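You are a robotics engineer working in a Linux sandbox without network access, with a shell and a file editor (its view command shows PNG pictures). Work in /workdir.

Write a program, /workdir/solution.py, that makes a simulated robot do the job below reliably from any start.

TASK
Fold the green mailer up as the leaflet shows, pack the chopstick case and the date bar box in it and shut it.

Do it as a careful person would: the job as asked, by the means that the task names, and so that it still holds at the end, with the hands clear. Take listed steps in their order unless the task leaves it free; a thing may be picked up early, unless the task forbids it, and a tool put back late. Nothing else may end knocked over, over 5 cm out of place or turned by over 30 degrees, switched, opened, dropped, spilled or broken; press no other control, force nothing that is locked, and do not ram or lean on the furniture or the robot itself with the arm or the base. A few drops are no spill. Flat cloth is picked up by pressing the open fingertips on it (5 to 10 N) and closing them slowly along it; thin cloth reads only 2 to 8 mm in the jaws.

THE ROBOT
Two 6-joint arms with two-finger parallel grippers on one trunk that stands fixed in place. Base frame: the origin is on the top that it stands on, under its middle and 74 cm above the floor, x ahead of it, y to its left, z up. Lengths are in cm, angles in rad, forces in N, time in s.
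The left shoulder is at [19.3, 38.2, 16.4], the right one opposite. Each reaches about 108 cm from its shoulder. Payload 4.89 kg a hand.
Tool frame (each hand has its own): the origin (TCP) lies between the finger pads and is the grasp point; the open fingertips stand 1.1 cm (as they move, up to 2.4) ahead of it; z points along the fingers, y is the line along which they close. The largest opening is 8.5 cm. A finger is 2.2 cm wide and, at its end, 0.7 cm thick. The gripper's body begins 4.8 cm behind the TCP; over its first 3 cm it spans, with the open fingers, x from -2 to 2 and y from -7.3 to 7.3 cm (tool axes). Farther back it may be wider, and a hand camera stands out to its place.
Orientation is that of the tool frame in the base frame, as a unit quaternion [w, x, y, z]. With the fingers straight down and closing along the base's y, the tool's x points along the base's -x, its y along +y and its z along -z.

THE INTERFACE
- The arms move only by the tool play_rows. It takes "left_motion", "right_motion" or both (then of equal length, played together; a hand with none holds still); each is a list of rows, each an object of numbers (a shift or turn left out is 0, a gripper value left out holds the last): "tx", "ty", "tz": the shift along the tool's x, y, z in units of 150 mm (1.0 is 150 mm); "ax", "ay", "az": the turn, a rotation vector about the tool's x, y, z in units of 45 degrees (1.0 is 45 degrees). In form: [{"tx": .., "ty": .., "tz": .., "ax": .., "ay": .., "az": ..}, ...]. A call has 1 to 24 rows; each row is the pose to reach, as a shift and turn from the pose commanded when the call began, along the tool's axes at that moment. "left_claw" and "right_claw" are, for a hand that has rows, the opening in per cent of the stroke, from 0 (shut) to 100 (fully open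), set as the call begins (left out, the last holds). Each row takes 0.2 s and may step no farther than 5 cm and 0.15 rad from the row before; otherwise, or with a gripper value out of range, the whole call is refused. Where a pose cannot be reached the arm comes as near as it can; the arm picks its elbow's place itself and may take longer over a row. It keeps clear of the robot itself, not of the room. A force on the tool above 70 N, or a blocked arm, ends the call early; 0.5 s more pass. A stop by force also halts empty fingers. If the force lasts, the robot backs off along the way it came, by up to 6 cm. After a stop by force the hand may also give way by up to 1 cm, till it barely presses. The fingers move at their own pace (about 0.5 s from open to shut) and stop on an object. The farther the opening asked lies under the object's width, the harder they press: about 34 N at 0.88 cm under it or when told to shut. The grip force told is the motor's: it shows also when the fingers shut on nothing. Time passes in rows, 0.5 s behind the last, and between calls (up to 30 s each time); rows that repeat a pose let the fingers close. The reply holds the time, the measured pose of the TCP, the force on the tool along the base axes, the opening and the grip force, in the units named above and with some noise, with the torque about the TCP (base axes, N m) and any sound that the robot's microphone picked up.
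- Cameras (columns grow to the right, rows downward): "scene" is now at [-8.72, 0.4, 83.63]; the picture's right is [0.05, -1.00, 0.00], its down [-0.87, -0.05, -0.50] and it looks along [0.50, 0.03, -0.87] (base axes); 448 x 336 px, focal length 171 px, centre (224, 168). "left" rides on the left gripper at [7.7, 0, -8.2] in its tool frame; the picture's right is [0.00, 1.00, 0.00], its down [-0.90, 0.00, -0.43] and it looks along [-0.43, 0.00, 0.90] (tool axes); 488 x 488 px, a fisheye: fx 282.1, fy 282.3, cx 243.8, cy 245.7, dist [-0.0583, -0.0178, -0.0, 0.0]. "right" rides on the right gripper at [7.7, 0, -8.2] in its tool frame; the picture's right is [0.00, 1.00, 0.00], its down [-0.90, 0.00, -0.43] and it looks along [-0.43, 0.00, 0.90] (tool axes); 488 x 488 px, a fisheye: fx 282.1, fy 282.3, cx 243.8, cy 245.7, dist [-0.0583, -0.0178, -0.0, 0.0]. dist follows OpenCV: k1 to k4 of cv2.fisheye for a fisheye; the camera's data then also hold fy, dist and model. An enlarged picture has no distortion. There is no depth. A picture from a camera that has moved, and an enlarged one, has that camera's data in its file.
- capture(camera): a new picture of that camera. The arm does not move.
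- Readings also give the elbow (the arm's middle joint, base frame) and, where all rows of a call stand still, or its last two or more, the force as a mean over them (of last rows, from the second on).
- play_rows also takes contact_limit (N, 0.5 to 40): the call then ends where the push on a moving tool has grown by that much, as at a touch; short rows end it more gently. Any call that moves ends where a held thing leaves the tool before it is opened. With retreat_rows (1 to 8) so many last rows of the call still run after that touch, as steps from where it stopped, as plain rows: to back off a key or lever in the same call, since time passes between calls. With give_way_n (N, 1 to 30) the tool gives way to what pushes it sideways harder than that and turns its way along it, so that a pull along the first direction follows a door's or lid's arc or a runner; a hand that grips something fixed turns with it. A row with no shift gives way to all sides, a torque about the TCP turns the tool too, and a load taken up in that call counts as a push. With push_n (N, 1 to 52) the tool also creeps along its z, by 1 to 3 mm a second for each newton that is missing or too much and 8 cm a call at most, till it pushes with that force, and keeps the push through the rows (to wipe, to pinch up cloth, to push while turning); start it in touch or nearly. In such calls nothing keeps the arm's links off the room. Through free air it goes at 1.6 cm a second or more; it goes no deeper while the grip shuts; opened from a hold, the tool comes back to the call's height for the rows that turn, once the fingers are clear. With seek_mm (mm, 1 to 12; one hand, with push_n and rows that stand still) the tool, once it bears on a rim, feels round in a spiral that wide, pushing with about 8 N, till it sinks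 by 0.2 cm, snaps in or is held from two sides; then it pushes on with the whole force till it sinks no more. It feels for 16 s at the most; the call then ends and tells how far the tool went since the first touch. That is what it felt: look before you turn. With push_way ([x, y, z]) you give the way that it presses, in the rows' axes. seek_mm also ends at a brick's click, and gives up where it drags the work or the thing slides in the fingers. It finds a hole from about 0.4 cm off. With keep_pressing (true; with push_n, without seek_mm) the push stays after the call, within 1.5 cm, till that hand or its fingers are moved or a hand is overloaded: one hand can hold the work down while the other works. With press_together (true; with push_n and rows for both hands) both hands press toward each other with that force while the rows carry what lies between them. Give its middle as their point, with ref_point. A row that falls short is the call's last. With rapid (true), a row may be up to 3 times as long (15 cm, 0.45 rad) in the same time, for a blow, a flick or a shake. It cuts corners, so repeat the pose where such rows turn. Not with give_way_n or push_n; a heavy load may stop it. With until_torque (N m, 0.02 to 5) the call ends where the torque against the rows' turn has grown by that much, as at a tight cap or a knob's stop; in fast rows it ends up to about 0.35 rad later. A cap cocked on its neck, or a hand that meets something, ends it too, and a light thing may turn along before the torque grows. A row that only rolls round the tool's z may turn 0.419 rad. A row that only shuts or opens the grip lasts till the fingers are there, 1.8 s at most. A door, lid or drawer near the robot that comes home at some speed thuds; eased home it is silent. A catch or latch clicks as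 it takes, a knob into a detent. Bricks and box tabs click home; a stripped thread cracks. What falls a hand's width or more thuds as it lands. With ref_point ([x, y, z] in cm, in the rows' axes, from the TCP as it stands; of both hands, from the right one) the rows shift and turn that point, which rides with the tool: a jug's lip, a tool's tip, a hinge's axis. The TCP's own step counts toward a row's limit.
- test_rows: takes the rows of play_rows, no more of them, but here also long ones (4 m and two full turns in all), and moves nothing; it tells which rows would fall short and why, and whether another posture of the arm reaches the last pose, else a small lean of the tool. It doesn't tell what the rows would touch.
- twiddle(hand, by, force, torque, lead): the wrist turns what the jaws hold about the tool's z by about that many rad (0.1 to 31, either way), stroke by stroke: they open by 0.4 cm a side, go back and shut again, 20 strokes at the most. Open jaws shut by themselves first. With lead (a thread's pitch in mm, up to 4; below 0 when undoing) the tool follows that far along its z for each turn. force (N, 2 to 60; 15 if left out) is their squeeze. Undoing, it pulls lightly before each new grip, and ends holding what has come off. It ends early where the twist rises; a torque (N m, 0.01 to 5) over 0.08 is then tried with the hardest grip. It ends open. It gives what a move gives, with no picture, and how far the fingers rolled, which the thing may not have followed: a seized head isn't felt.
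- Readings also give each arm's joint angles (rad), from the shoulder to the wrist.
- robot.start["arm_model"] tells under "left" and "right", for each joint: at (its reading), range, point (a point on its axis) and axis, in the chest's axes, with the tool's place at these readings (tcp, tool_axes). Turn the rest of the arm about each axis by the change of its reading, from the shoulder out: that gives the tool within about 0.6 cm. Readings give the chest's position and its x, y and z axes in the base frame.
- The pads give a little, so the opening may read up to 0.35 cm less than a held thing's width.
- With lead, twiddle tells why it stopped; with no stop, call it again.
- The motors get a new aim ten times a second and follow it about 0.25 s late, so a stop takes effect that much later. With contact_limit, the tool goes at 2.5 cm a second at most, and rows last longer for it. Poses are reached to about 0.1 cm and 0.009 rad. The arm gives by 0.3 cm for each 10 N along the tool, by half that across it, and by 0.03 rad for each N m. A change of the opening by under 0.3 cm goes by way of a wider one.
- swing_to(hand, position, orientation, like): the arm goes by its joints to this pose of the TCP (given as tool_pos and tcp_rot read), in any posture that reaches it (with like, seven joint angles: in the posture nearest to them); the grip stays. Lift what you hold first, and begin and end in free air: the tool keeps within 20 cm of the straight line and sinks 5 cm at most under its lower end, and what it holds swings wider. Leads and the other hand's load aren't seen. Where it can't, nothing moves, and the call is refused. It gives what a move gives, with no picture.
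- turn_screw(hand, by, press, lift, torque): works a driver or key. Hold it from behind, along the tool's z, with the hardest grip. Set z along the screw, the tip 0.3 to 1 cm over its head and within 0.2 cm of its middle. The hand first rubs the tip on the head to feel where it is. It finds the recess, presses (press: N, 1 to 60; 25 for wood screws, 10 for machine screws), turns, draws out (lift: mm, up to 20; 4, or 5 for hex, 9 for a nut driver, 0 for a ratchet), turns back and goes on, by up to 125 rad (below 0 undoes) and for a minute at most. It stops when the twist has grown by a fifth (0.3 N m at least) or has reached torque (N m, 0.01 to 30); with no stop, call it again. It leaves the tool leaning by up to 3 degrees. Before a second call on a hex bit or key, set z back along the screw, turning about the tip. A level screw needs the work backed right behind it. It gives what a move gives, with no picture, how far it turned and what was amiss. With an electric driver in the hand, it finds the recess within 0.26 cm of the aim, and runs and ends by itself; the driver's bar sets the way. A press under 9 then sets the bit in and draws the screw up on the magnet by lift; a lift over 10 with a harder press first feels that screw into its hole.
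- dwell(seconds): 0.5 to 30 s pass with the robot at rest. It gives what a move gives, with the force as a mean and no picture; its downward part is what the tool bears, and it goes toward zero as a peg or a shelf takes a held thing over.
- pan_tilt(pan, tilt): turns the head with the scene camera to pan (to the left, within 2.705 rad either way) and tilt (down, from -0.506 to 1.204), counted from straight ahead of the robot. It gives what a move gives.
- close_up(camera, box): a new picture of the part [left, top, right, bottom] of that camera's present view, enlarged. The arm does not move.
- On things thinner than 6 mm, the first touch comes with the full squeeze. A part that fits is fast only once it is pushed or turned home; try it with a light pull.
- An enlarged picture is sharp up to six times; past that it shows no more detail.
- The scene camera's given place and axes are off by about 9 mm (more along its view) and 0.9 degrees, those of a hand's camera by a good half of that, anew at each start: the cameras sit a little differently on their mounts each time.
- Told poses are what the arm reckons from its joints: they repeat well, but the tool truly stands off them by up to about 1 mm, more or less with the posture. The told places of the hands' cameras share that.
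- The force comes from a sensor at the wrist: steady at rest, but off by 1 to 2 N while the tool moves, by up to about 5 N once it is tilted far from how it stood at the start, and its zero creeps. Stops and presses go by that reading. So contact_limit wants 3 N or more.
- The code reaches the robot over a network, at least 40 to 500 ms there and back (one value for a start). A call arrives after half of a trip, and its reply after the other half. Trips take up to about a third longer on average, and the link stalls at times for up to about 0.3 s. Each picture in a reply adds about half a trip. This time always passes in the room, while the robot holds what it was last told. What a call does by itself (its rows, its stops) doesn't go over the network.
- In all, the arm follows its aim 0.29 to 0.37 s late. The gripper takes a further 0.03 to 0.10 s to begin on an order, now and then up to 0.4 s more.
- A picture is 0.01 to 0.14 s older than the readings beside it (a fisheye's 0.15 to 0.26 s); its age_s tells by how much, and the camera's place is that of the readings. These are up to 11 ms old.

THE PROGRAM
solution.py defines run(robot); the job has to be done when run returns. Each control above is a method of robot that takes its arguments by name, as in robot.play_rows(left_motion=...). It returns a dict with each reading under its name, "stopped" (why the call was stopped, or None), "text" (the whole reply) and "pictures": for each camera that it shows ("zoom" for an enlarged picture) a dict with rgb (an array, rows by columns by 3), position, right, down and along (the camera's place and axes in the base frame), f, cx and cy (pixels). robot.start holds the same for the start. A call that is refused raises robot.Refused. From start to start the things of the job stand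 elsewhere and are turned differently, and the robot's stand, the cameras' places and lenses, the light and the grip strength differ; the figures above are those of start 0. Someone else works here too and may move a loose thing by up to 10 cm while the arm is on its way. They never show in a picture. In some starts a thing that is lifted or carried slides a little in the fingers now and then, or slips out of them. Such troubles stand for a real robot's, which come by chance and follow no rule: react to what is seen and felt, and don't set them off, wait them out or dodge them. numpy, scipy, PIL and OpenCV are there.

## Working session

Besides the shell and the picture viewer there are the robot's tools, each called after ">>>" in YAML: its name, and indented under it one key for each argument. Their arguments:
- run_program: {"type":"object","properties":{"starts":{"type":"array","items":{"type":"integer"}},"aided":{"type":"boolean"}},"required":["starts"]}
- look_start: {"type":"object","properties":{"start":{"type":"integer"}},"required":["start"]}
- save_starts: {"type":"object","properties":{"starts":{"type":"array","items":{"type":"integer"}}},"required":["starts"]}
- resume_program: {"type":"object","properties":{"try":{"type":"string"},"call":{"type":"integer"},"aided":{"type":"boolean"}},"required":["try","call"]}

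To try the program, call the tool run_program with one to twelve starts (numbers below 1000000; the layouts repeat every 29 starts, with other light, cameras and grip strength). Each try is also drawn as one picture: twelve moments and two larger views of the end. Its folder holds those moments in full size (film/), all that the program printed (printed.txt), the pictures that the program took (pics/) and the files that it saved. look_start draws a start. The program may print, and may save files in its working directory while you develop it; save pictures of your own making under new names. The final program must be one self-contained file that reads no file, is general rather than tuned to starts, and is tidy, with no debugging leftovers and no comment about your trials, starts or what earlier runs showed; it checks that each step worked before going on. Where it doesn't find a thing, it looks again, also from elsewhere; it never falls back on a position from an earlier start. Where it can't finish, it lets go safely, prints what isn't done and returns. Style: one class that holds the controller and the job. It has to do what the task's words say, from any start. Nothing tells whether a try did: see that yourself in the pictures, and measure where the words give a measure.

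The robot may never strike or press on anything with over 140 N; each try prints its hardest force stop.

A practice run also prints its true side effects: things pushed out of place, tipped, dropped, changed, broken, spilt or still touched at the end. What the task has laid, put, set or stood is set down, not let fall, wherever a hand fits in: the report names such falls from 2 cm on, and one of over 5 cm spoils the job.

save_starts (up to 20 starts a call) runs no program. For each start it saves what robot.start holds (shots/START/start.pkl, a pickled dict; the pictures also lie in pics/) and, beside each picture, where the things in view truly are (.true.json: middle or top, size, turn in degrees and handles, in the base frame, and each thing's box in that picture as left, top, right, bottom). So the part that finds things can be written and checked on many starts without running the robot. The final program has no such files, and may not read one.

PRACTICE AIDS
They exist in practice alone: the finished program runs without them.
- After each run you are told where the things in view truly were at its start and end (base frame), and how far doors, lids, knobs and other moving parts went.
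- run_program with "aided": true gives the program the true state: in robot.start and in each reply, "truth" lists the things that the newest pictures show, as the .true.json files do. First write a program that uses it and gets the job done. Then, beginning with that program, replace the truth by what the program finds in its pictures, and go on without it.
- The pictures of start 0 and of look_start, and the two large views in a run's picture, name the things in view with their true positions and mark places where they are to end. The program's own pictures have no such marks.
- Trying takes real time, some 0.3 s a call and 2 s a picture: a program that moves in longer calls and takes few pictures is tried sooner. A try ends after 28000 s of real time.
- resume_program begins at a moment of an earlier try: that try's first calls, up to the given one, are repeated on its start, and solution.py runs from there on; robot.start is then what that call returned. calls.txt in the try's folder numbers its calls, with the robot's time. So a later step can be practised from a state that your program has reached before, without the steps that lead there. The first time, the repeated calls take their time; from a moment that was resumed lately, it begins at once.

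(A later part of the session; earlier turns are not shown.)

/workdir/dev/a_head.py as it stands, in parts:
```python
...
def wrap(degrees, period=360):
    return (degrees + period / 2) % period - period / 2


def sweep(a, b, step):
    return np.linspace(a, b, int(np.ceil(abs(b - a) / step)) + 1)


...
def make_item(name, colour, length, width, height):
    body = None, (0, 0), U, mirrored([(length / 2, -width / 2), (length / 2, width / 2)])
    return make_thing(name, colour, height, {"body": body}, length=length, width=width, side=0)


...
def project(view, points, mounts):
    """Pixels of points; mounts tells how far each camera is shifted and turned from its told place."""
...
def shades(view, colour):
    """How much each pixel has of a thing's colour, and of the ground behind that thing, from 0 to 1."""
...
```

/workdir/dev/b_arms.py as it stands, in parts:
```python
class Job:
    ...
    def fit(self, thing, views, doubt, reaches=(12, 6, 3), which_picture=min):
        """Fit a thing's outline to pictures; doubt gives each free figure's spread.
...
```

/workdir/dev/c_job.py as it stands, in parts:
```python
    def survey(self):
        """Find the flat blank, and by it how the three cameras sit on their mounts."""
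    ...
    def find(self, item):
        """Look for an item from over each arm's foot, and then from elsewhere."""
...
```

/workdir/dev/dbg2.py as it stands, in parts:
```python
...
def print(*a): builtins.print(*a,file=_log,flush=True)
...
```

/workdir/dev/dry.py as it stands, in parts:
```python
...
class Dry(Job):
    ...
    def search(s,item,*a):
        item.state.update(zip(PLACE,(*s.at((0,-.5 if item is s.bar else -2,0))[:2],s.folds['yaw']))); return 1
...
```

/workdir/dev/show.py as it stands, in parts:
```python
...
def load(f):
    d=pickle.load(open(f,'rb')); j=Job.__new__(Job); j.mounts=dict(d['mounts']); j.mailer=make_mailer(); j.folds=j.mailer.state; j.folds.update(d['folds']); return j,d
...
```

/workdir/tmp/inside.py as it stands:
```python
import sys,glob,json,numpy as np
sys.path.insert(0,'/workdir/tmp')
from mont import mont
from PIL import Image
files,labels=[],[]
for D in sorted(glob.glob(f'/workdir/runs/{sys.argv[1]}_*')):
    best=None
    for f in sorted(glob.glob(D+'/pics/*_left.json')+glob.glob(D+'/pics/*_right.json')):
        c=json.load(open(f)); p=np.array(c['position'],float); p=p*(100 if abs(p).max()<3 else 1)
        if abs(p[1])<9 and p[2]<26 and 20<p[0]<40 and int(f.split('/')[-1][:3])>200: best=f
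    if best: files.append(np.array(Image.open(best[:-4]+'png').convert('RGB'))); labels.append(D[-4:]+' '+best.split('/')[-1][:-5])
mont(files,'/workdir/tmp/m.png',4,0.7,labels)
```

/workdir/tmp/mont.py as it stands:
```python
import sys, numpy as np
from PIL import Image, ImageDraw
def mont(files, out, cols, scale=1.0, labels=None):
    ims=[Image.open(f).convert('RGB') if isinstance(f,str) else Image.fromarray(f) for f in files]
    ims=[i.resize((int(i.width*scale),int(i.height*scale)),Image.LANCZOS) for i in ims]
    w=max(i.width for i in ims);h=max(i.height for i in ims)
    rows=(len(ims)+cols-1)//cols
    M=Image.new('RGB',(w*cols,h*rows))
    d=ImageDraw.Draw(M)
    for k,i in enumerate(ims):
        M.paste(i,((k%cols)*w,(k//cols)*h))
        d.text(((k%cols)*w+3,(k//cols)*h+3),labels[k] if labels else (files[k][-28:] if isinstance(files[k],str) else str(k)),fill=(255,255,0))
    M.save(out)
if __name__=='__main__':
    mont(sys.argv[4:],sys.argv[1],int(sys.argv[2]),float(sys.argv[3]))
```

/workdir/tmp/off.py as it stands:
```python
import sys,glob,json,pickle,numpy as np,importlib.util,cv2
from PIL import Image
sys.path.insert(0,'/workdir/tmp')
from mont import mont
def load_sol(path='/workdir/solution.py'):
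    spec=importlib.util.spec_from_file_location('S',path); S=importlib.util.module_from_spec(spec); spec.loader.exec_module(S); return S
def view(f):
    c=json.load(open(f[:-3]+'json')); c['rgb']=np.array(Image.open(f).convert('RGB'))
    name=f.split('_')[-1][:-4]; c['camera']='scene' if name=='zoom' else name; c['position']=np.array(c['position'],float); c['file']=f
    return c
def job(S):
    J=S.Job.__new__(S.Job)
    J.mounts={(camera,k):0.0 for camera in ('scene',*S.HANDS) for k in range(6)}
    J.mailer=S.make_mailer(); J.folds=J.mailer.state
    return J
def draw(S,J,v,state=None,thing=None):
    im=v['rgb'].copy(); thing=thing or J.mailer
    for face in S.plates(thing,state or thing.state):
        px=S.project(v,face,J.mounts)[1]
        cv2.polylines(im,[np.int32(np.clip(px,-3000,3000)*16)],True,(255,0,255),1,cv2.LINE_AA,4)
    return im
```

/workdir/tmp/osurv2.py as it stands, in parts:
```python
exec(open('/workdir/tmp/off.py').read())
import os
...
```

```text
truly, at the end (base frame, cm): green mailer right wall top middle [34.5, 10.2, 6.8], turned to 91.2 degrees (shut 90.0, open 0.0); green mailer left wall top middle [33.2, -9.8, 6.8], turned to 91.4 degrees (shut 90.0, open 0.0); green mailer right outer wall middle [34.6, 10.5, 3.5], turned to 89.6 degrees (shut 90.0, open 0.0); green mailer right lid wing middle [34.3, 9.4, 4.1], turned to 88.1 degrees (shut 90.0, open 0.0); green mailer right inner wall middle [34.5, 9.8, 3.5], turned to 89.2 degrees (shut 90.0, open 0.0); green mailer left outer wall middle [33.2, -10.2, 3.5], turned to 89.6 degrees (shut 90.0, open 0.0); green mailer left lid wing middle [33.0, -9.1, 4.1], turned to 88.1 degrees (shut 90.0, open 0.0); green mailer left inner wall middle [33.3, -9.5, 3.5], turned to 89.0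 degrees (shut 90.0, open 0.0); green mailer lid middle [33.7, 0.2, 6.6], turned to 92.8 degrees (shut 90.0, open 0.0); green mailer front wall middle [40.4, -0.3, 3.5], turned to 88.5 degrees (shut 90.0, open 0.0); green mailer tuck flap middle [39.9, -0.2, 3.4], turned to 86.7 degrees (shut 90.0, open 0.0); green mailer back wall middle [27.5, 0.6, 3.5], turned to 89.4 degrees (shut 90.0, open 0.0)
truly, parts that move: green mailer left inner wall turns from 90 (shut) to 0 (open) degrees: 0 at the start, 0 to 154.3 on the way, 89 at the end; green mailer left front ear turns from 90 (shut) to 0 (open) degrees: -0 at the start, -10.5 to 162.2 on the way, 89.6 at the end; green mailer left wall top turns from 90 (shut) to 0 (open) degrees: 0 at the start, -0.1 to 96.8 on the way, 91.4 at the end; green mailer left outer wall turns from 90 (shut) to 0 (open) degrees: 0 at the start, -0.1 to 90.4 on the way, 89.6 at the end; green mailer right front ear turns from 90 (shut) to 0 (open) degrees: -0 at the start, -10.5 to 160.5 on the way, 89.5 at the end; green mailer right inner wall turns from 90 (shut) to 0 (open) degrees: 0 at the start, 0 to 154.2 on the way, 89.2 at the end; green mailer right wall top turns from 90 (shut) to 0 (open) degrees: 0 at the start, 0 to 96.8 on the way, 91.2 at the end; green mailer right outer wall turns from 90 (shut) to 0 (open) degrees: 0 at the start, 0 to 90.5 on the way, 89.6 at the end

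start 1029: the program ran to its end; ended at 754 s after 394 calls; force stops 0; side effects: none; picture: runs/054_start1029/film.png
truly, at the start (base frame, cm): green mailer middle [25.2, -12.0, 0.2], turned 98.0 degrees; chopstick case middle [29.8, -53.3, 1.0], turned 125.0 degrees; green mailer inside top [24.8, -12.0, 0.3], turned 98.0 degrees; date bar box middle [19.4, 31.2, 1.0], turned -180.0 degrees; green mailer front wall middle [34.9, -10.7, 0.2], turned to 0.0 degrees (shut 90.0, open 0.0); green mailer right front ear middle [33.0, 2.0, 0.2], turned to -0.0 degrees (shut 90.0, open 0.0); green mailer left front ear middle [36.5, -23.5, 0.2], turned to -0.0 degrees (shut 90.0, open 0.0); green mailer right outer wall middle [23.4, 1.6, 0.2], turned to 0.0 degrees (shut 90.0, open 0.0); green mailer right wall top middle [22.9, 5.2, 0.2], turned to 0.0 degrees (shut 90.0, open 0.0); green mailer right inner wall middle [22.4, 8.8, 0.2], turned to 0.0 degrees (shut 90.0, open 0.0); green mailer left outer wall middle [27.0, -25.6, 0.2], turned to 0.0 degrees (shut 90.0, open 0.0); green mailer left wall top middle [27.5, -29.2, 0.2], turned to 0.0 degrees (shut 90.0, open 0.0); green mailer back wall middle [15.5, -13.3, 0.2], turned to -0.0 degrees (shut 90.0, open 0.0); green mailer right back ear middle [14.0, -0.5, 0.2], turned to 0.0 degrees (shut 90.0, open 0.0); green mailer left inner wall middle [28.0, -32.8, 0.2], turned to 0.0 degrees (shut 90.0, open 0.0); green mailer left back ear middle [17.4, -26.0, 0.2], turned to 0.0 degrees (shut 90.0, open 0.0)
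truly, at the end (base frame, cm): green mailer right wall top middle [32.5, 9.9, 6.9], turned to 89.7 degrees (shut 90.0, open 0.0); green mailer left wall top middle [31.1, -10.1, 6.9], turned to 90.1 degrees (shut 90.0, open 0.0); green mailer right outer wall middle [32.5, 10.3, 3.5], turned to 89.6 degrees (shut 90.0, open 0.0); green mailer right lid wing middle [32.0, 9.2, 4.1], turned to 88.1 degrees (shut 90.0, open 0.0); green mailer right inner wall middle [32.4, 9.6, 3.6], turned to 90.6 degrees (shut 90.0, open 0.0); green mailer left outer wall middle [31.1, -10.4, 3.5], turned to 89.6 degrees (shut 90.0, open 0.0); green mailer left lid wing middle [30.7, -9.3, 4.1], turned to 88.1 degrees (shut 90.0, open 0.0); green mailer left inner wall middle [31.2, -9.7, 3.6], turned to 90.3 degrees (shut 90.0, open 0.0); green mailer lid middle [31.4, 0.0, 6.6], turned to 94.6 degrees (shut 90.0, open 0.0); green mailer front wall middle [38.2, -0.5, 3.5], turned to 89.6 degrees (shut 90.0, open 0.0); green mailer tuck flap middle [37.7, -0.5, 3.4], turned to 84.7 degrees (shut 90.0, open 0.0); green mailer back wall middle [25.3, 0.4, 3.5], turned to 87.5 degrees (shut 90.0, open 0.0)
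truly, parts that move: green mailer front wall turns from 90 (shut) to 0 (open) degrees: 0 at the start, 0 to 140 on the way, 89.6 at the end; green mailer right front ear turns from 90 (shut) to 0 (open) degrees: -0 at the start, -10.5 to 159.6 on the way, 89.5 at the end; green mailer left front ear turns from 90 (shut) to 0 (open) degrees: -0 at the start, -10.5 to 160.1 on the way, 89.5 at the end; green mailer right outer wall turns from 90 (shut) to 0 (open) degrees: 0 at the start, -0.1 to 90.4 on the way, 89.6 at the end; green mailer right wall top turns from 90 (shut) to 0 (open) degrees: 0 at the start, 0 to 95 on the way, 89.7 at the end; green mailer right inner wall turns from 90 (shut) to 0 (open) degrees: 0 at the start, 0 to 154.2 on the way, 90.6 at the end; green mailer left outer wall turns from 90 (shut) to 0 (open) degrees: 0 at the start, 0 to 90.4 on the way, 89.6 at the end; green mailer left wall top turns from 90 (shut) to 0 (open) degrees: 0 at the start, 0 to 95 on the way, 90.1 at the end

start 1044: the program ran to its end; ended at 908 s after 414 calls; force stops 0; side effects: none; picture: runs/054_start1044/film.png
truly, at the start (base frame, cm): green mailer middle [25.3, 2.1, 0.2], turned 79.0 degrees; chopstick case middle [20.5, -36.6, 1.0], turned 145.0 degrees; green mailer inside top [24.9, 2.2, 0.3], turned 79.0 degrees; date bar box middle [19.1, 33.5, 1.0], turned 45.0 degrees; green mailer left front ear middle [32.4, -12.4, 0.2], turned to -0.0 degrees (shut 90.0, open 0.0); green mailer front wall middle [34.9, 0.3, 0.2], turned to 0.0 degrees (shut 90.0, open 0.0); green mailer left wall top middle [22.1, -15.0, 0.2], turned to 0.0 degrees (shut 90.0, open 0.0); green mailer left outer wall middle [22.8,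 -11.4, 0.2], turned to 0.0 degrees (shut 90.0, open 0.0); green mailer left inner wall middle [21.4, -18.6, 0.2], turned to 0.0 degrees (shut 90.0, open 0.0); green mailer right front ear middle [37.2, 12.9, 0.2], turned to -0.0 degrees (shut 90.0, open 0.0)
truly, at the end (base frame, cm): green mailer right wall top middle [33.0, 10.1, 6.9], turned to 90.1 degrees (shut 90.0, open 0.0); green mailer left wall top middle [31.7, -9.9, 6.9], turned to 90.0 degrees (shut 90.0, open 0.0); green mailer right outer wall middle [33.0, 10.5, 3.5], turned to 89.6 degrees (shut 90.0, open 0.0); green mailer right lid wing middle [32.5, 9.4, 4.1], turned to 88.1 degrees (shut 90.0, open 0.0); green mailer right inner wall middle [33.0, 9.8, 3.6], turned to 90.3 degrees (shut 90.0, open 0.0); green mailer left outer wall middle [31.7, -10.2, 3.5], turned to 89.6 degrees (shut 90.0, open 0.0); green mailer left lid wing middle [31.3, -9.1, 4.1], turned to 88.1 degrees (shut 90.0, open 0.0); green mailer left inner wall middle [31.7, -9.5, 3.6], turned to 90.4 degrees (shut 90.0, open 0.0); green mailer lid middle [31.9, 0.2, 6.6], turned to 94.5 degrees (shut 90.0, open 0.0); green mailer front wall middle [38.7, -0.3, 3.5], turned to 89.8 degrees (shut 90.0, open 0.0); green mailer tuck flap middle [38.3, -0.3, 3.4], turned to 84.7 degrees (shut 90.0, open 0.0); green mailer back wall middle [25.8, 0.6, 3.5], turned to 87.6 degrees (shut 90.0, open 0.0)
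truly, parts that move: green mailer left front ear turns from 90 (shut) to 0 (open) degrees: -0 at the start, -11.6 to 161.2 on the way, 89.5 at the end; green mailer front wall turns from 90 (shut) to 0 (open) degrees: 0 at the start, 0 to 140.5 on the way, 89.8 at the end; green mailer left wall top turns from 90 (shut) to 0 (open) degrees: 0 at the start, -0.1 to 95.3 on the way, 90 at the end; green mailer left outer wall turns from 90 (shut) to 0 (open) degrees: 0 at the start, -0.1 to 90.4 on the way, 89.6 at the end; green mailer left inner wall turns from 90 (shut) to 0 (open) degrees: 0 at the start, 0 to 154.2 on the way, 90.4 at the end; green mailer right front ear turns from 90 (shut) to 0 (open) degrees: -0 at the start, -11.6 to 160.1 on the way, 89.5 at the end; green mailer right inner wall turns from 90 (shut) to 0 (open) degrees: 0 at the start, 0 to 154.2 on the way, 90.3 at the end; green mailer right wall top turns from 90 (shut) to 0 (open) degrees: 0 at the start, -0.1 to 95.3 on the way, 90.1 at the end

start 1049: the program ran to its end; ended at 755 s after 431 calls; force stops 0; side effects: none; picture: runs/054_start1049/film.png
truly, at the start (base frame, cm): green mailer middle [26.3, -10.4, 0.2], turned 99.0 degrees; chopstick case middle [20.2, -43.5, 1.0], turned -30.0 degrees; green mailer inside top [26.0, -10.5, 0.3], turned 99.0 degrees; date bar box middle [16.0, 25.9, 1.0], turned 117.0 degrees; green mailer front wall middle [36.0, -8.9, 0.2], turned to 0.0 degrees (shut 90.0, open 0.0); green mailer right front ear middle [33.9, 3.8, 0.2], turned to -0.0 degrees (shut 90.0, open 0.0); green mailer right outer wall middle [24.2, 3.1, 0.2], turned to 0.0 degrees (shut 90.0, open 0.0); green mailer right wall top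 middle [23.7, 6.8, 0.2], turned to 0.0 degrees (shut 90.0, open 0.0); green mailer left front ear middle [37.8, -21.6, 0.2], turned to -0.0 degrees (shut 90.0, open 0.0); green mailer right inner wall middle [23.1, 10.4, 0.2], turned to 0.0 degrees (shut 90.0, open 0.0); green mailer left outer wall middle [28.4, -23.9, 0.2], turned to 0.0 degrees (shut 90.0, open 0.0); green mailer back wall middle [16.7, -11.9, 0.2], turned to -0.0 degrees (shut 90.0, open 0.0); green mailer right back ear middle [14.9, 0.8, 0.2], turned to 0.0 degrees (shut 90.0, open 0.0); green mailer left wall top middle [29.0, -27.6, 0.2], turned to 0.0 degrees (shut 90.0, open 0.0); green mailer left back ear middle [18.8, -24.6, 0.2], turned to 0.0 degrees (shut 90.0, open 0.0); green mailer left inner wall middle [29.6, -31.2, 0.2], turned to 0.0 degrees (shut 90.0, open 0.0)
truly, at the end (base frame, cm): green mailer right wall top middle [33.0, 10.2, 6.8], turned to 91.5 degrees (shut 90.0, open 0.0); green mailer left wall top middle [31.6, -9.8, 6.8], turned to 91.4 degrees (shut 90.0, open 0.0); green mailer right outer wall middle [33.0, 10.5, 3.5], turned to 89.6 degrees (shut 90.0, open 0.0); green mailer right lid wing middle [32.8, 9.5, 4.1], turned to 88.1 degrees (shut 90.0, open 0.0); green mailer right inner wall middle [33.0, 9.9, 3.5], turned to 88.9 degrees (shut 90.0, open 0.0); green mailer left outer wall middle [31.6, -10.1, 3.5], turned to 89.6 degrees (shut 90.0, open 0.0); green mailer left lid wing middle [31.4, -9.0, 4.1], turned to 88.1 degrees (shut 90.0, open 0.0); green mailer left inner wall middle [31.6, -9.5, 3.5], turned to 88.9 degrees (shut 90.0, open 0.0); green mailer lid middle [32.1, 0.2, 6.6], turned to 92.4 degrees (shut 90.0, open 0.0); green mailer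 front wall middle [38.8, -0.3, 3.5], turned to 88.8 degrees (shut 90.0, open 0.0); green mailer tuck flap middle [38.3, -0.2, 3.4], turned to 87.1 degrees (shut 90.0, open 0.0); green mailer back wall middle [25.9, 0.7, 3.5], turned to 89.7 degrees (shut 90.0, open 0.0)
truly, parts that move: green mailer front wall turns from 90 (shut) to 0 (open) degrees: 0 at the start, 0 to 140.4 on the way, 88.8 at the end; green mailer right front ear turns from 90 (shut) to 0 (open) degrees: -0 at the start, -11.3 to 159.1 on the way, 89.5 at the end; green mailer right outer wall turns from 90 (shut) to 0 (open) degrees: 0 at the start, -0.1 to 90.5 on the way, 89.6 at the end; green mailer right wall top turns from 90 (shut) to 0 (open) degrees: 0 at the start, -0.1 to 97 on the way, 91.5 at the end; green mailer left front ear turns from 90 (shut) to 0 (open) degrees: -0 at the start, -11.3 to 159.8 on the way, 89.5 at the end; green mailer right inner wall turns from 90 (shut) to 0 (open) degrees: 0 at the start, 0 to 154.2 on the way, 88.9 at the end; green mailer left outer wall turns from 90 (shut) to 0 (open) degrees: 0 at the start, -0.1 to 90.4 on the way, 89.6 at the end; green mailer back wall turns from 90 (shut) to 0 (open) degrees: -0 at the start, -0 to 125.8 on the way, 89.7 at the end
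Starting a step again: the date bar box has slipped out of the jaws

start 1067: the program ran to its end; ended at 852 s after 481 calls; force stops 0; side effects: none; picture: runs/054_start1067/film.png
truly, at the start (base frame, cm): green mailer middle [11.6, -23.3, 0.2], turned -94.0 degrees; chopstick case middle [20.2, 17.4, 1.0], turned 71.0 degrees; green mailer inside top [12.0, -23.4, 0.3], turned -94.0 degrees; date bar box middle [25.2, -52.0, 1.0], turned 32.0 degrees; leaflet middle [55.1, -20.4, 13.3], turned -89.0 degrees; green mailer left lid wing middle [31.8, -13.1, 0.2], turned to 0.0 degrees (shut 90.0, open 0.0); green mailer tuck flap middle [40.1, -25.4, 0.2], turned to -0.0 degrees (shut 90.0, open 0.0); green mailer left back ear middle [22.1, -11.2, 0.2], turned to 0.0 degrees (shut 90.0, open 0.0); green mailer lid middle [30.9, -24.7, 0.2], turned to -0.0 degrees (shut 90.0, open 0.0); lid middle [57.5, -111.0, 10.7], turned -102.0 degrees; green mailer back wall middle [21.3, -24.0, 0.2], turned to -0.0 degrees (shut 90.0, open 0.0)
truly, at the end (base frame, cm): green mailer left wall top middle [29.3, -9.9, 6.9], turned to 89.6 degrees (shut 90.0, open 0.0); green mailer right wall top middle [28.0, 10.1, 6.9], turned to 89.5 degrees (shut 90.0, open 0.0); green mailer left outer wall middle [29.3, -10.3, 3.5], turned to 89.6 degrees (shut 90.0, open 0.0); green mailer left lid wing middle [28.9, -9.2, 4.1], turned to 88.1 degrees (shut 90.0, open 0.0); green mailer left inner wall middle [29.3, -9.6, 3.6], turned to 90.8 degrees (shut 90.0, open 0.0); green mailer right outer wall middle [28.0, 10.4, 3.5], turned to 89.6 degrees (shut 90.0, open 0.0); green mailer right lid wing middle [27.6, 9.3, 4.1], turned to 88.1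 degrees (shut 90.0, open 0.0); green mailer right inner wall middle [28.0, 9.7, 3.6], turned to 90.8 degrees (shut 90.0, open 0.0); leaflet middle [55.1, -20.4, 13.3], turned -89.0 degrees; green mailer lid middle [28.2, 0.0, 6.6], turned to 94.3 degrees (shut 90.0, open 0.0); green mailer front wall middle [35.1, 0.5, 3.5], turned to 89.3 degrees (shut 90.0, open 0.0); green mailer tuck flap middle [34.6, 0.5, 3.4], turned to 85.0 degrees (shut 90.0, open 0.0); green mailer back wall middle [22.1, -0.4, 3.5], turned to 87.8 degrees (shut 90.0, open 0.0); mug middle [57.5, 37.0, 4.8], turned -102.0 degrees
truly, parts that move: green mailer left lid wing turns from 90 (shut) to 0 (open) degrees: 0 at the start, -3.1 to 95.1 on the way, 88.1 at the end; green mailer tuck flap turns from 90 (shut) to 0 (open) degrees: -0 at the start, -0.4 to 107.3 on the way, 85 at the end; green mailer left back ear turns from 90 (shut) to 0 (open) degrees: 0 at the start, 0 to 159.5 on the way, 89.6 at the end; green mailer lid turns from 90 (shut) to 0 (open) degrees: -0 at the start, -0.5 to 96.5 on the way, 94.3 at the end; green mailer back wall turns from 90 (shut) to 0 (open) degrees: -0 at the start, -0.1 to 125.5 on the way, 87.8 at the end; green mailer right lid wing turns from 90 (shut) to 0 (open) degrees: 0 at the start, -3.2 to 96.8 on the way, 88.1 at the end; green mailer right back ear turns from 90 (shut) to 0 (open) degrees: 0 at the start, 0 to 150.1 on the way, 89.6 at the end; green mailer right outer wall turns from 90 (shut) to 0 (open) degrees: 0 at the start, -0.1 to 90.5 on the way, 89.6 at the end
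```

```bash
cd /workdir && python3 tmp/inside.py 054 && python3 - <<'E'
import sys,glob,numpy as np
sys.path.insert(0,'/workdir/tmp')
from mont import mont
from PIL import Image
Ds=sorted(glob.glob('/workdir/runs/054_*'))
ims=[]
for D in Ds:
    f=sorted(glob.glob(D+'/film/*'))[-1]
    ims.append(np.array(Image.open(D+'/film.png').convert('RGB').crop((960,400,1280,600))))
mont(ims,'/workdir/tmp/g.png',4,1.0,[D[-4:] for D in Ds])
E
cat runs/054_start1022/printed.txt
```

```text
Starting a step again: the date bar box could not be taken
Starting a step again: the panel's edge was not felt
```

View /workdir/tmp/m.png

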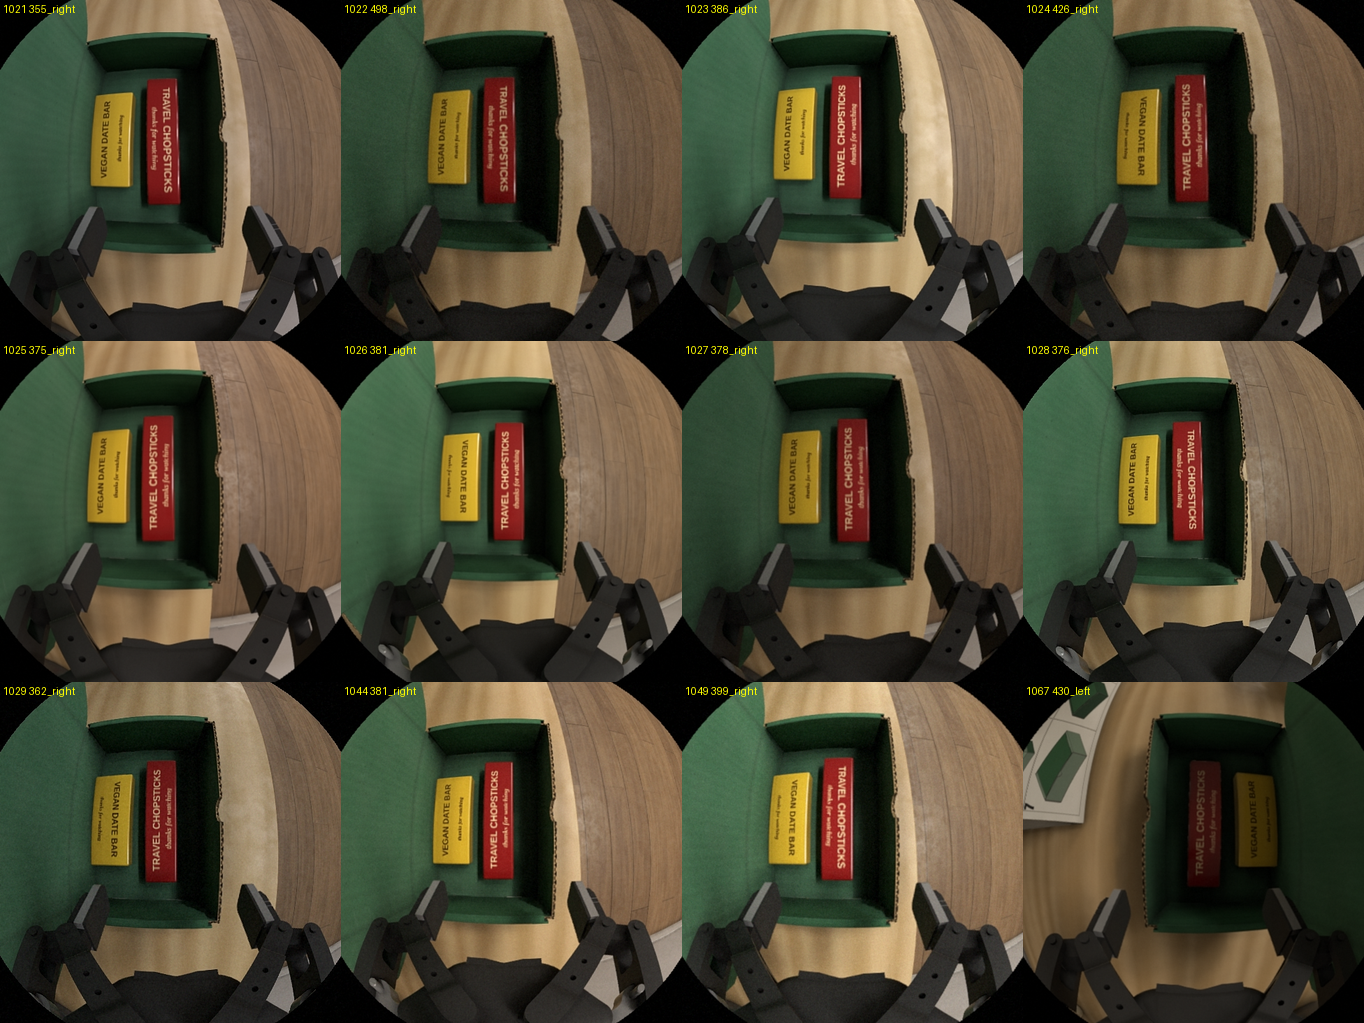

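View /workdir/tmp/g.png

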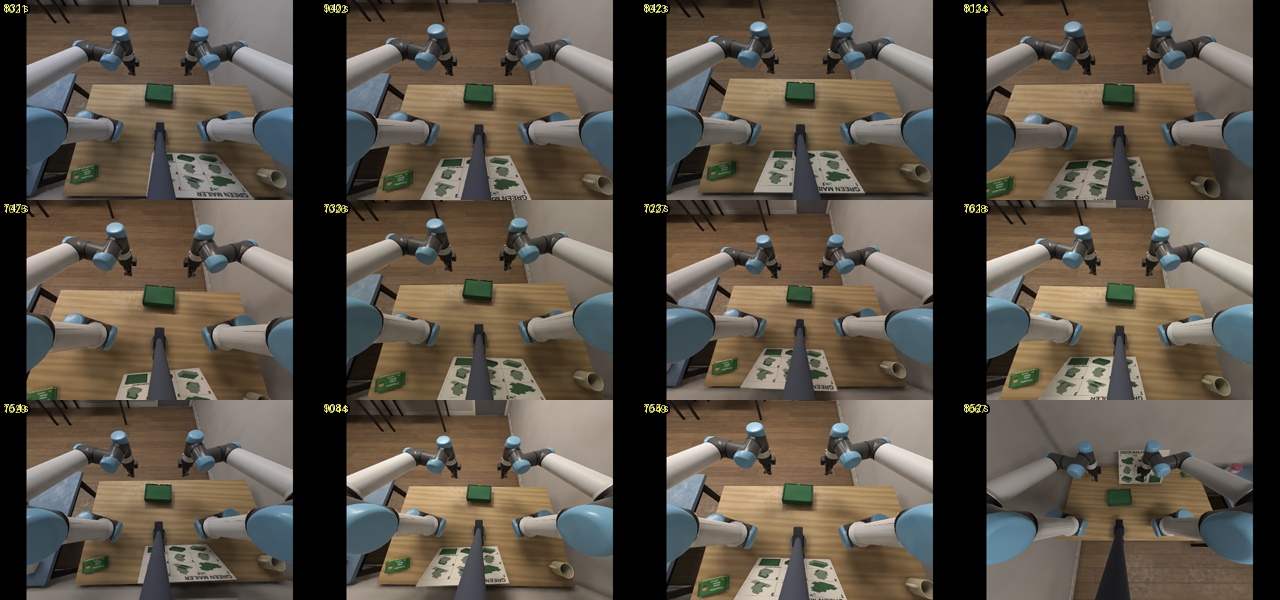

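```bash
cd /workdir && python3 - <<'E'
import sys,glob,json,numpy as np
sys.path.insert(0,'/workdir/tmp')
from mont import mont
fs=[f for f in sorted(glob.glob('runs/054_start1022/pics/*.png')) if 16<int(f.split('/')[-1][:3])<215]
print(' '.join(f.split('/')[-1][:-4] for f in fs))
L=[f for f in fs if f.endswith('left.png')][:20]
mont(L,'tmp/m.png',5,0.55,[f.split('/')[-1][:-4] for f in L])
E
```

```text
019_scene 020_left 021_right 034_scene 035_left 036_right 048_scene 049_left 050_right 063_scene 064_left 065_right 077_scene 078_left 079_right 091_scene 092_left 093_right 105_scene 106_left 107_right 125_zoom 126_left 127_right 132_scene 133_left 134_right 140_left 150_scene 151_left 152_right 156_scene 157_left 158_right 164_right 175_scene 176_left 177_right 182_zoom 183_left 184_right 187_zoom 190_zoom 191_right
```

View /workdir/tmp/m.png

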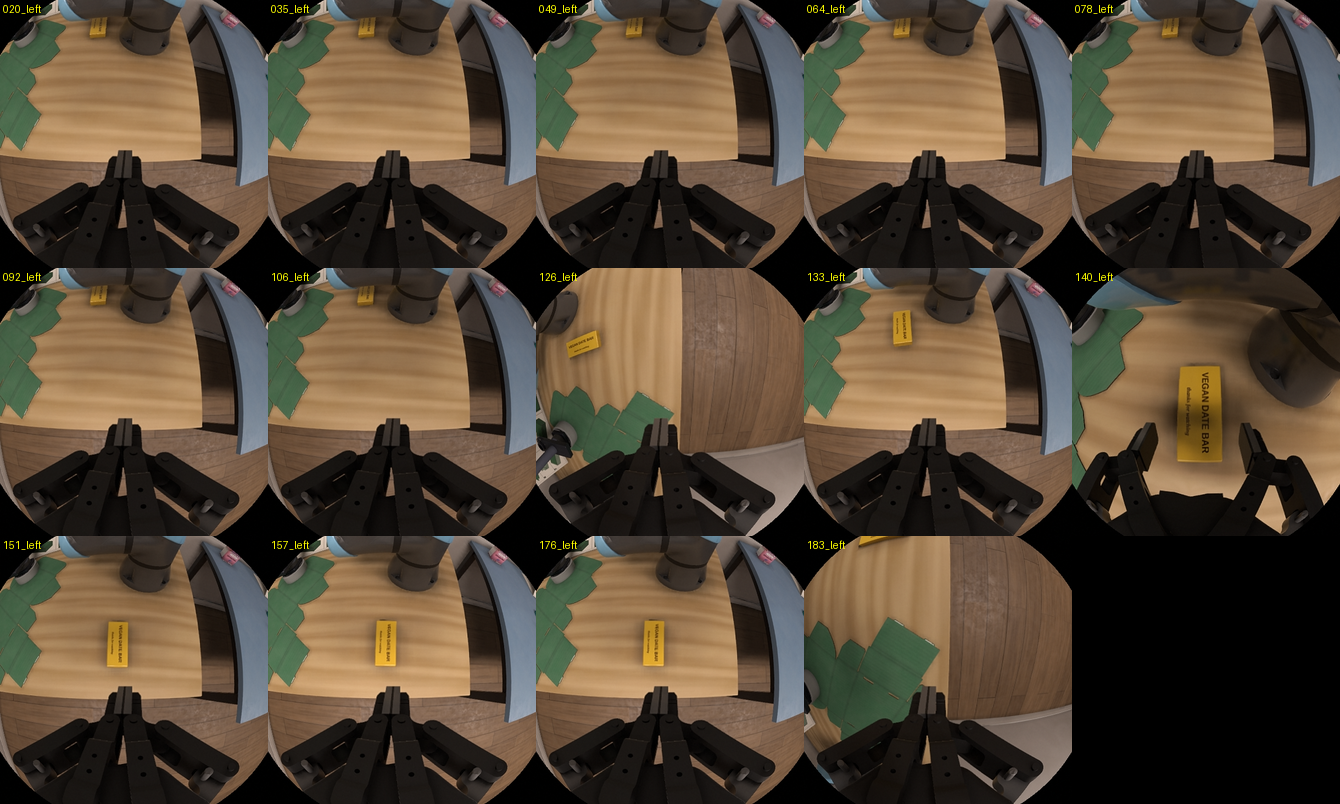

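```bash
cd /workdir && sed -n '19,50p;104,122p' runs/054_start1022/calls.txt | tr '\n' ';'; echo; sed -n '186,235p' runs/054_start1022/calls.txt | tr '\n' ';'; echo; grep -h -A2 "shove" runs/04[3-9]_*/log.txt runs/05*/log.txt | cut -c1-120 | head -60; cat > tmp/o22.py <<'E'
exec(open('/workdir/tmp/off.py').read())
S=load_sol(); np.set_printoptions(precision=2,suppress=True,linewidth=200)
D='/workdir/runs/054_start1022/pics/'
vs=[view(f) for f in sorted(glob.glob(D+'*.png'))[3:11]]
J=job(S); it=iter(vs[:7])
class R:
    def pan_tilt(s,**k): return {}
J.robot=R(); J.take_reply=lambda r:None; J.spread=lambda *a:None; J.snap=lambda c:next(it); J.zoom=lambda *a:vs[7]
J.survey(); print([J.folds[k] for k in S.PLACE]); bar=S.make_item("the date bar box","yellow",10.5,4.6,2.0)
for n in (19,34,48,63,77,91,105):
    it=iter([view(D+'%03d_%s.png'%(n+k,c)) for k,c in enumerate(('scene','left','right'))])
    J.find(bar); print(n,np.array([bar.state[k] for k in S.PLACE]))
E
python3 tmp/o22.py
```

```text
19 29.9 s play_rows;20 30.1 s test_rows;21 30.2 s test_rows;22 32.0 s play_rows;23 32.1 s test_rows;24 37.1 s play_rows;25 38.9 s play_rows;26 41.4 s play_rows;27 45.4 s play_rows;28 45.4 s capture;29 45.5 s capture;30 45.6 s capture;31 48.2 s play_rows;32 48.5 s test_rows;33 48.5 s test_rows;34 50.3 s play_rows;35 50.4 s test_rows;36 55.3 s play_rows;37 57.1 s play_rows;38 59.6 s play_rows;39 63.6 s play_rows;40 63.7 s capture;41 63.8 s capture;42 63.9 s capture;43 66.5 s play_rows;44 66.7 s test_rows;45 66.8 s test_rows;46 68.7 s play_rows;47 68.8 s test_rows;48 73.8 s play_rows;49 75.6 s play_rows;50 78.1 s play_rows;104 170.5 s play_rows;105 170.5 s close_up;106 170.6 s capture;107 170.7 s capture;108 172.7 s play_rows;109 174.0 s play_rows;110 177.8 s play_rows;111 177.8 s capture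;112 177.9 s capture;113 178.1 s capture;114 180.9 s play_rows;115 181.0 s test_rows;116 181.0 s test_rows;117 181.2 s test_rows;118 183.5 s play_rows;119 183.6 s capture;120 184.5 s play_rows;121 186.6 s play_rows;122 188.8 s play_rows;
186 289.7 s play_rows;187 290.8 s play_rows;188 292.1 s play_rows;189 294.7 s play_rows;190 299.6 s play_rows;191 302.0 s play_rows;192 303.3 s play_rows;193 307.6 s play_rows;194 314.2 s dwell;195 316.6 s play_rows;196 318.5 s play_rows;197 320.0 s play_rows;198 321.6 s play_rows;199 324.1 s play_rows;200 325.1 s play_rows;201 329.6 s play_rows;202 332.3 s play_rows;203 333.2 s play_rows;204 336.0 s play_rows;205 340.5 s play_rows;206 344.1 s play_rows;207 352.6 s dwell;208 354.8 s play_rows;209 358.4 s play_rows;210 359.4 s play_rows;211 363.2 s play_rows;212 363.3 s close_up;213 363.4 s capture;214 363.5 s capture;215 365.8 s play_rows;216 365.9 s close_up;217 368.5 s play_rows;218 371.1 s play_rows;219 374.1 s play_rows;220 375.0 s play_rows;221 376.4 s play_rows;222 380.1 s play_rows;223 383.7 s dwell;224 385.8 s play_rows;225 388.6 s play_rows;226 392.4 s play_rows;227 396.0 s dwell;228 398.1 s play_rows;229 399.9 s play_rows;230 400.9 s play_rows;231 403.1 s play_rows;232 403.2 s close_up;233 403.3 s capture;234 403.4 s capture;235 405.9 s play_rows;
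  shove yellow [9.96 9.84] [5.37 4.74]
ITEM3 t=43 yellow find 1.48 1.00 29.1 44.0 47 err -0.18 0.06 0.7 [(60, 0), (36, 0), (0, 0)]
  plan yellow left [0.69 0.73] 25 0
--
  shove yellow [12.84  5.58] [6.72 2.48]
ITEM3 t=47 yellow find 0.95 1.00 22.1 32.6 27 err -0.01 -0.25 -0.4 [(19, 0), (49, 0), (0, 0)]
  plan yellow left [0.89 0.45] 25 1
--
  shove red [13.61 -3.29] [ 8.74 -1.71]
ITEM4 t=70 red find 0.94 1.00 17.4 -31.2 164 err -0.21 -0.04 -0.0 [(9, 0), (0, 0), (62, 0)]
  plan red right [ 0.96 -0.28] 40 1
--
  shove yellow [12.36  6.58] [6.5  3.01]
ITEM3 t=51 yellow find 0.78 1.00 17.4 33.1 30 err -0.06 -0.00 -0.5 [(0, 0), (37, 0), (0, 0)]
  plan yellow left [0.87 0.49] 50 1
--
  shove red [ 0.36 -7.99] [ 0.8  -8.87]
ITEM6 t=78 red find 0.00 0.00 6.4 72.8 156 err -12.50 123.71 65.0 [(0, 2), (0, 0), (0, 0)]
ITEM7 t=82 red find 0.35 1.00 18.6 -51.1 90 err -0.28 -0.22 -1.0 [(0, 2), (0, 0), (42, 0)]
--
  shove red [8.74 4.85] [3.67 2.04]
ITEM9 t=78 red find 1.78 1.00 26.9 -26.7 148 err -0.11 0.03 0.1 [(76, 0), (0, 0), (46, 0)]
  plan red right [ 0.85 -0.53] 25 0
--
  shove red [13.61 -3.29] [ 8.74 -1.7 ]
ITEM4 t=70 red find 1.00 17.4 -31.2 164 err -0.21 -0.08 -0.2 [(9, 0), (0, 0), (63, 0)]
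  plan red right [ 0.96 -0.28] 40 1
--
  shove red [11.45 -8.05] [ 7.51 -4.79]
ITEM4 t=58 red find 1.00 24.9 -37.1 142 err -0.11 -0.04 0.1 [(47, 0), (0, 0), (42, 0)]
  plan red right [ 0.79 -0.61] 25 0
--
  shove red [ 0.36 -7.99] [ 0.8  -8.87]
ITEM6 t=78 red find 0.00 6.8 -38.3 19 err -4.36 1.23 -65.1 [(0, 8), (0, 0), (4, 4)]
ITEM7 t=82 red find 0.50 11.1 -37.3 80 err -0.13 2.21 -4.2 [(0, 14), (0, 0), (11, 11)]
--
  shove yellow [13.99 -0.54] [ 7.13 -0.68]
ITEM5 t=59 yellow find 1.00 20.5 24.9 0 err -0.14 0.06 -0.5 [(29, 0), (36, 0), (0, 0)]
  plan yellow left [1.   0.01] 25 0
--
  shove yellow [13.93  1.45] [7.15 0.34]
ITEM3 t=49 yellow find 1.00 1.6 27.9 6 err -0.24 -0.23 2.6 [(29, 0), (36, 6), (0, 0)]
  shove yellow [13.93  1.36] [7.16 0.3 ]
ITEM4 t=77 yellow find 1.00 16.0 30.2 13 err -0.03 -0.24 0.2 [(9, 0), (49, 0), (0, 0)]
  plan yellow left [0.97 0.23] 40 1
--
  shove yellow [13.04  5.1 ] [6.8  2.23]
ITEM3 t=53 yellow find 1.00 19.7 32.1 25 err -0.12 -0.10 -0.2 [(20, 2), (35, 0), (0, 0)]
  plan yellow left [0.91 0.42] 40 1
--
  shove yellow [12.85  5.55] [6.72 2.47]
ITEM3 t=51 yellow find 1.00 22.4 32.8 25 err 0.10 0.02 0.0 [(19, 13), (36, 0), (0, 0)]
  plan yellow left [0.91 0.42] 25 1
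--
  shove yellow [12.23  6.81] [6.44 3.13]
ITEM3 t=42 yellow find 1.00 -2.8 21.7 30 err -0.09 0.02 0.1 [(47, 0), (12, 2), (0, 0)]
  shove yellow [12.11  7.03] [6.38 3.25]
ITEM4 t=67 yellow find 1.00 9.8 29.3 32 err 0.04 0.07 -0.4 [(0, 0), (36, 0), (0, 0)]
  shove yellow [11.92  7.35] [6.3  3.41]
ITEM5 t=92 yellow find 1.00 22.3 37.1 33 err 0.09 -0.00 -0.8 [(30, 0), (36, 0), (0, 0)]
[np.float64(21.005435307517857), np.float64(-7.984603992420334), np.float64(55.19610978704933)]
19 [ 4.49 28.11  4.18]
34 [ 4.57 28.14  3.29]
48 [ 4.77 28.11  1.62]
63 [ 4.72 28.18  4.96]
77 [ 4.48 28.07  2.47]
91 [ 4.67 27.99  3.16]
105 [ 1.37 27.82  4.17]
```

```bash
cd /workdir && cat >> tmp/o22.py <<'E'
out=[]
vs=[view(D+'%03d_%s.png'%(19+k,c)) for k,c in enumerate(('scene','left','right'))]
print('search',J.search(bar,vs,S.sweep(-8,52,1.2),S.sweep(-74,74,1.2),range(0,180,12)),np.array([bar.state[k] for k in S.PLACE]))
print(J.fit(bar,vs,{"x":2,"y":2,"yaw":10},(8,4,3),lambda l,default:l),np.array([bar.state[k] for k in S.PLACE]))
for v in vs[:2]:
    c=S.project(v,np.array([3,28,1.0]),J.mounts).astype(int); x0,y0=max(c[0]-45,0),max(c[1]-45,0)
    own,gr=S.shades(v,'yellow'); m=np.uint8(np.dstack([gr*160,own*255,own*0]))
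    for im in (draw(S,J,v,thing=bar),draw(S,J,v,{**bar.state,'x':1.9,'y':28.1,'yaw':3},bar),m):
        out.append(cv2.resize(im[y0:y0+90,x0:x0+90],None,fx=4,fy=4,interpolation=cv2.INTER_CUBIC))
mont(out,'/workdir/tmp/m.png',3,1)
E
sed -i 's/^for n in (19,34,48,63,77,91,105):/for n in ():/' tmp/o22.py; python3 tmp/o22.py
```

```text
[np.float64(21.005435307517857), np.float64(-7.984603992420334), np.float64(55.19610978704933)]
search 0.72913766 [ 4.   28.65  0.  ]
[np.float64(0.5789473684210527), np.float64(0.775)] [ 4.49 28.11  4.18]
```

View /workdir/tmp/m.png

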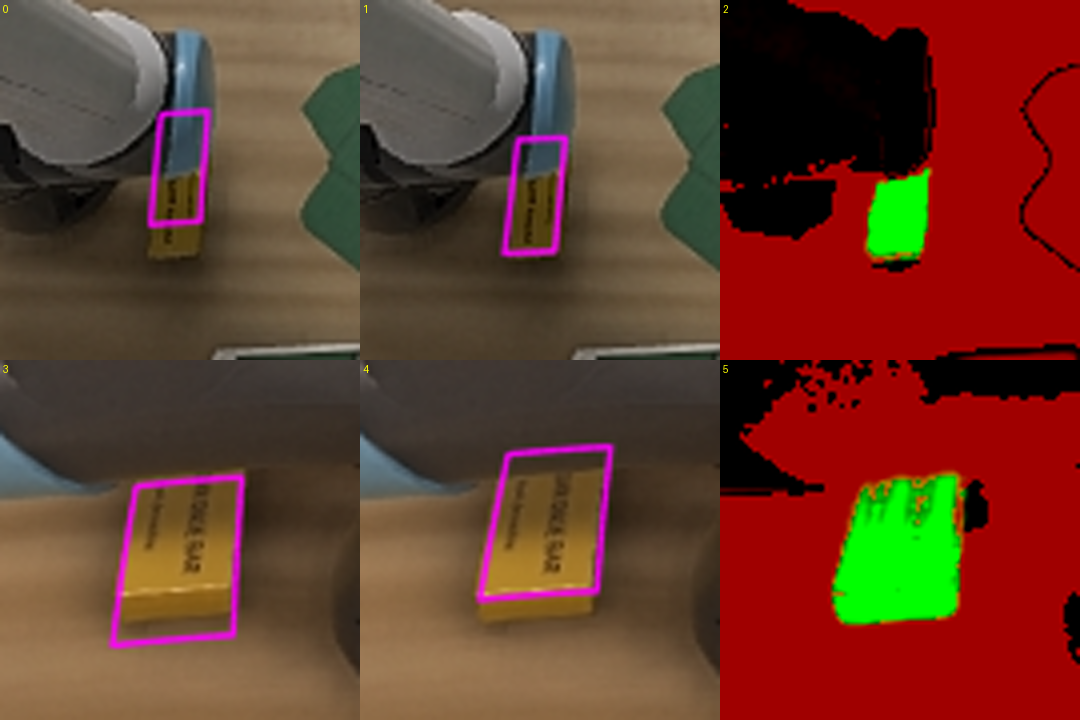

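```bash
cd /workdir && cat > tmp/ofind.py <<'E'
exec(open('/workdir/tmp/off.py').read())
import re,collections
from multiprocessing import Pool
S=load_sol(); np.set_printoptions(precision=2,suppress=True,linewidth=200)
RE=((8,4,3),(12,6,3),(14,8,4,3))
def one(a):
    f,n,col=a
    try: d=pickle.load(open(f[:-7]+'item%02d.pkl'%n,'rb'))
    except Exception: return None
    t=d['T'].get(d['item'][4:])
    if not t: return None
    J=job(S); J.mounts=d['mounts']; it=S.make_item('',col,*((10.5,4.6,2.0) if col=='yellow' else (14,3.4,1.9)))
    J.search(it,d['views'],S.sweep(-8,52,1.2),S.sweep(-74,74,1.2),range(0,180,12)); st=dict(it.state); r=[]
    for reaches in RE:
        it.state.update(st); ag=J.fit(it,d['views'],{"x":2,"y":2,"yaw":10},reaches,max)
        r.append((ag,np.hypot(it.state['x']-t['centre'][0],it.state['y']-t['centre'][1]),abs(S.wrap(it.state['yaw']-t['yaw'],180))))
    return f[14:-8],n,col,t['centre'][:2],np.array(r)
if __name__=='__main__':
    jobs=[]
    for f in sorted(glob.glob('/workdir/runs/04[3-9]_*/log.txt')+glob.glob('/workdir/runs/05*/log.txt')):
        for l in open(f):
            m=re.match(r'ITEM(\d+) t=\d+ (\w+) find',l)
            if m: jobs.append((f,int(m[1]),m[2]))
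    with Pool(2) as p: R=[r for r in p.map(one,jobs) if r]
    print(len(R))
    for k,reaches in enumerate(RE):
        A=np.array([r[4][k] for r in R]); ok=A[:,0]>0.65
        print(reaches,'accepted',ok.sum(),'err>1',(ok&(A[:,1]>1)).sum(),'err>.6',(ok&(A[:,1]>0.6)).sum(),'yaw>5',(ok&(A[:,2]>5)).sum(),'median',np.median(A[ok],0))
    for r in R:
        a=r[4]
        if np.any((a[:,0]>0.65)&((a[:,1]>0.8)|(a[:,2]>5))) or len(set(a[:,0]>0.65))>1: print(*r[:4],a.ravel())
E
OMP_NUM_THREADS=1 OPENBLAS_NUM_THREADS=1 timeout 575 python3 tmp/ofind.py
```

```text
319
(8, 4, 3) accepted 303 err>1 1 err>.6 1 yaw>5 0 median [1.   0.17 0.27]
(12, 6, 3) accepted 304 err>1 1 err>.6 1 yaw>5 1 median [1.   0.17 0.28]
(14, 8, 4, 3) accepted 304 err>1 1 err>.6 1 yaw>5 1 median [1.   0.17 0.27]
044_start46 23 red [11.2, -39.5] [ 0.    3.2  43.67  0.67  2.9  39.91  0.67  2.9  39.65]
045_start36 2 yellow [1.9, 28.1] [0.74 2.82 2.93 1.   0.3  2.17 1.   0.33 2.92]
```

```bash
cd /workdir && ls runs/054_start1022/pics/*.png | xargs -n1 basename | sed 's/.png//' | awk -F_ '$1>185 && $1<440' | tr '\n' ' '; echo; ls runs/054_start1021/pics/*.png | xargs -n1 basename | sed 's/.png//' | awk -F_ '$1>40 && $1<300' | tr '\n' ' '; echo; awk '$1>150 && $1<186{printf "%s %s %s;",$1,$2,substr($4,1,4)}' runs/054_start1022/calls.txt
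```

```text
187_zoom 190_zoom 191_right 244_zoom 245_left 246_right 248_zoom 266_zoom 267_left 268_right 270_zoom 288_zoom 289_left 290_right 292_zoom 322_zoom 323_left 324_right 328_zoom 345_zoom 346_left 347_right 349_zoom 380_zoom 381_left 382_right 384_zoom 410_zoom 411_left 412_right 414_zoom 
045_scene 046_left 047_right 053_zoom 054_left 055_right 058_zoom 062_zoom 063_right 125_zoom 126_left 127_right 129_zoom 149_zoom 150_left 151_right 153_zoom 171_zoom 172_left 173_right 175_zoom 203_zoom 204_left 205_right 207_zoom 238_zoom 239_left 240_right 242_zoom 269_zoom 270_left 271_right 274_zoom 
151 224.4 capt;152 224.5 capt;153 224.6 capt;154 227.7 play;155 227.8 test;156 231.1 play;157 234.5 play;158 234.5 clos;159 234.6 capt;160 234.7 capt;161 237.1 play;162 237.1 clos;163 239.5 play;164 242.1 play;165 242.2 clos;166 242.3 capt;167 246.1 play;168 247.8 play;169 248.8 play;170 251.5 play;171 252.6 play;172 257.0 play;173 259.3 play;174 260.2 play;175 262.1 play;176 263.2 play;177 264.5 play;178 267.1 play;179 268.0 play;180 272.1 play;181 273.1 play;182 277.6 play;183 279.6 play;184 283.7 play;185 287.4 dwel;
```

```bash
cd /workdir && ls runs/054_start1022/pics/*.png | xargs -n1 basename | sed 's/.png//' | awk -F_ '$1>410' | tr '\n' ' '; echo; python3 tmp/mont.py tmp/m.png 4 0.75 runs/054_start1022/pics/{288_zoom,322_zoom,345_zoom,380_zoom,323_left,324_right,346_left,347_right}.png; awk '$1>286 && $1<345{printf "%s %s %s;",$1,$2,substr($4,1,4)}' runs/054_start1022/calls.txt
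```

```text
411_left 412_right 414_zoom 445_zoom 446_left 447_right 449_scene 450_left 451_right 455_left 461_zoom 467_left 477_zoom 478_left 479_right 481_scene 482_left 483_right 487_right 493_zoom 498_right 502_zoom 503_left 504_right 506_zoom 518_zoom 519_left 520_right 522_zoom 543_zoom 544_left 545_right 548_zoom 567_zoom 568_left 569_right 571_zoom 591_zoom 592_left 593_right 
287 495.1 play;288 496.5 play;289 498.0 play;290 498.1 clos;291 500.7 play;292 503.3 play;293 506.1 play;294 507.8 play;295 508.7 play;296 511.5 play;297 512.6 play;298 515.2 play;299 517.8 dwel;300 518.9 play;301 523.0 play;302 526.0 play;303 529.5 play;304 530.6 play;305 532.8 play;306 532.8 clos;307 532.9 capt;308 533.1 capt;309 537.3 play;310 537.4 clos;311 538.9 play;312 539.8 play;313 540.9 play;314 542.5 play;315 545.8 play;316 550.4 play;317 552.7 play;318 553.6 play;319 555.3 play;320 556.9 play;321 558.8 play;322 559.7 play;323 560.7 play;324 562.3 play;325 563.9 play;326 566.6 play;327 568.1 play;328 569.4 play;329 570.5 play;330 571.9 play;331 573.2 play;332 574.5 play;333 575.5 play;334 577.8 play;335 578.8 play;336 581.1 play;337 584.4 play;338 588.0 play;339 588.1 clos;340 588.2 capt;341 588.3 capt;342 592.3 play;343 592.3 clos;344 593.8 play;
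```

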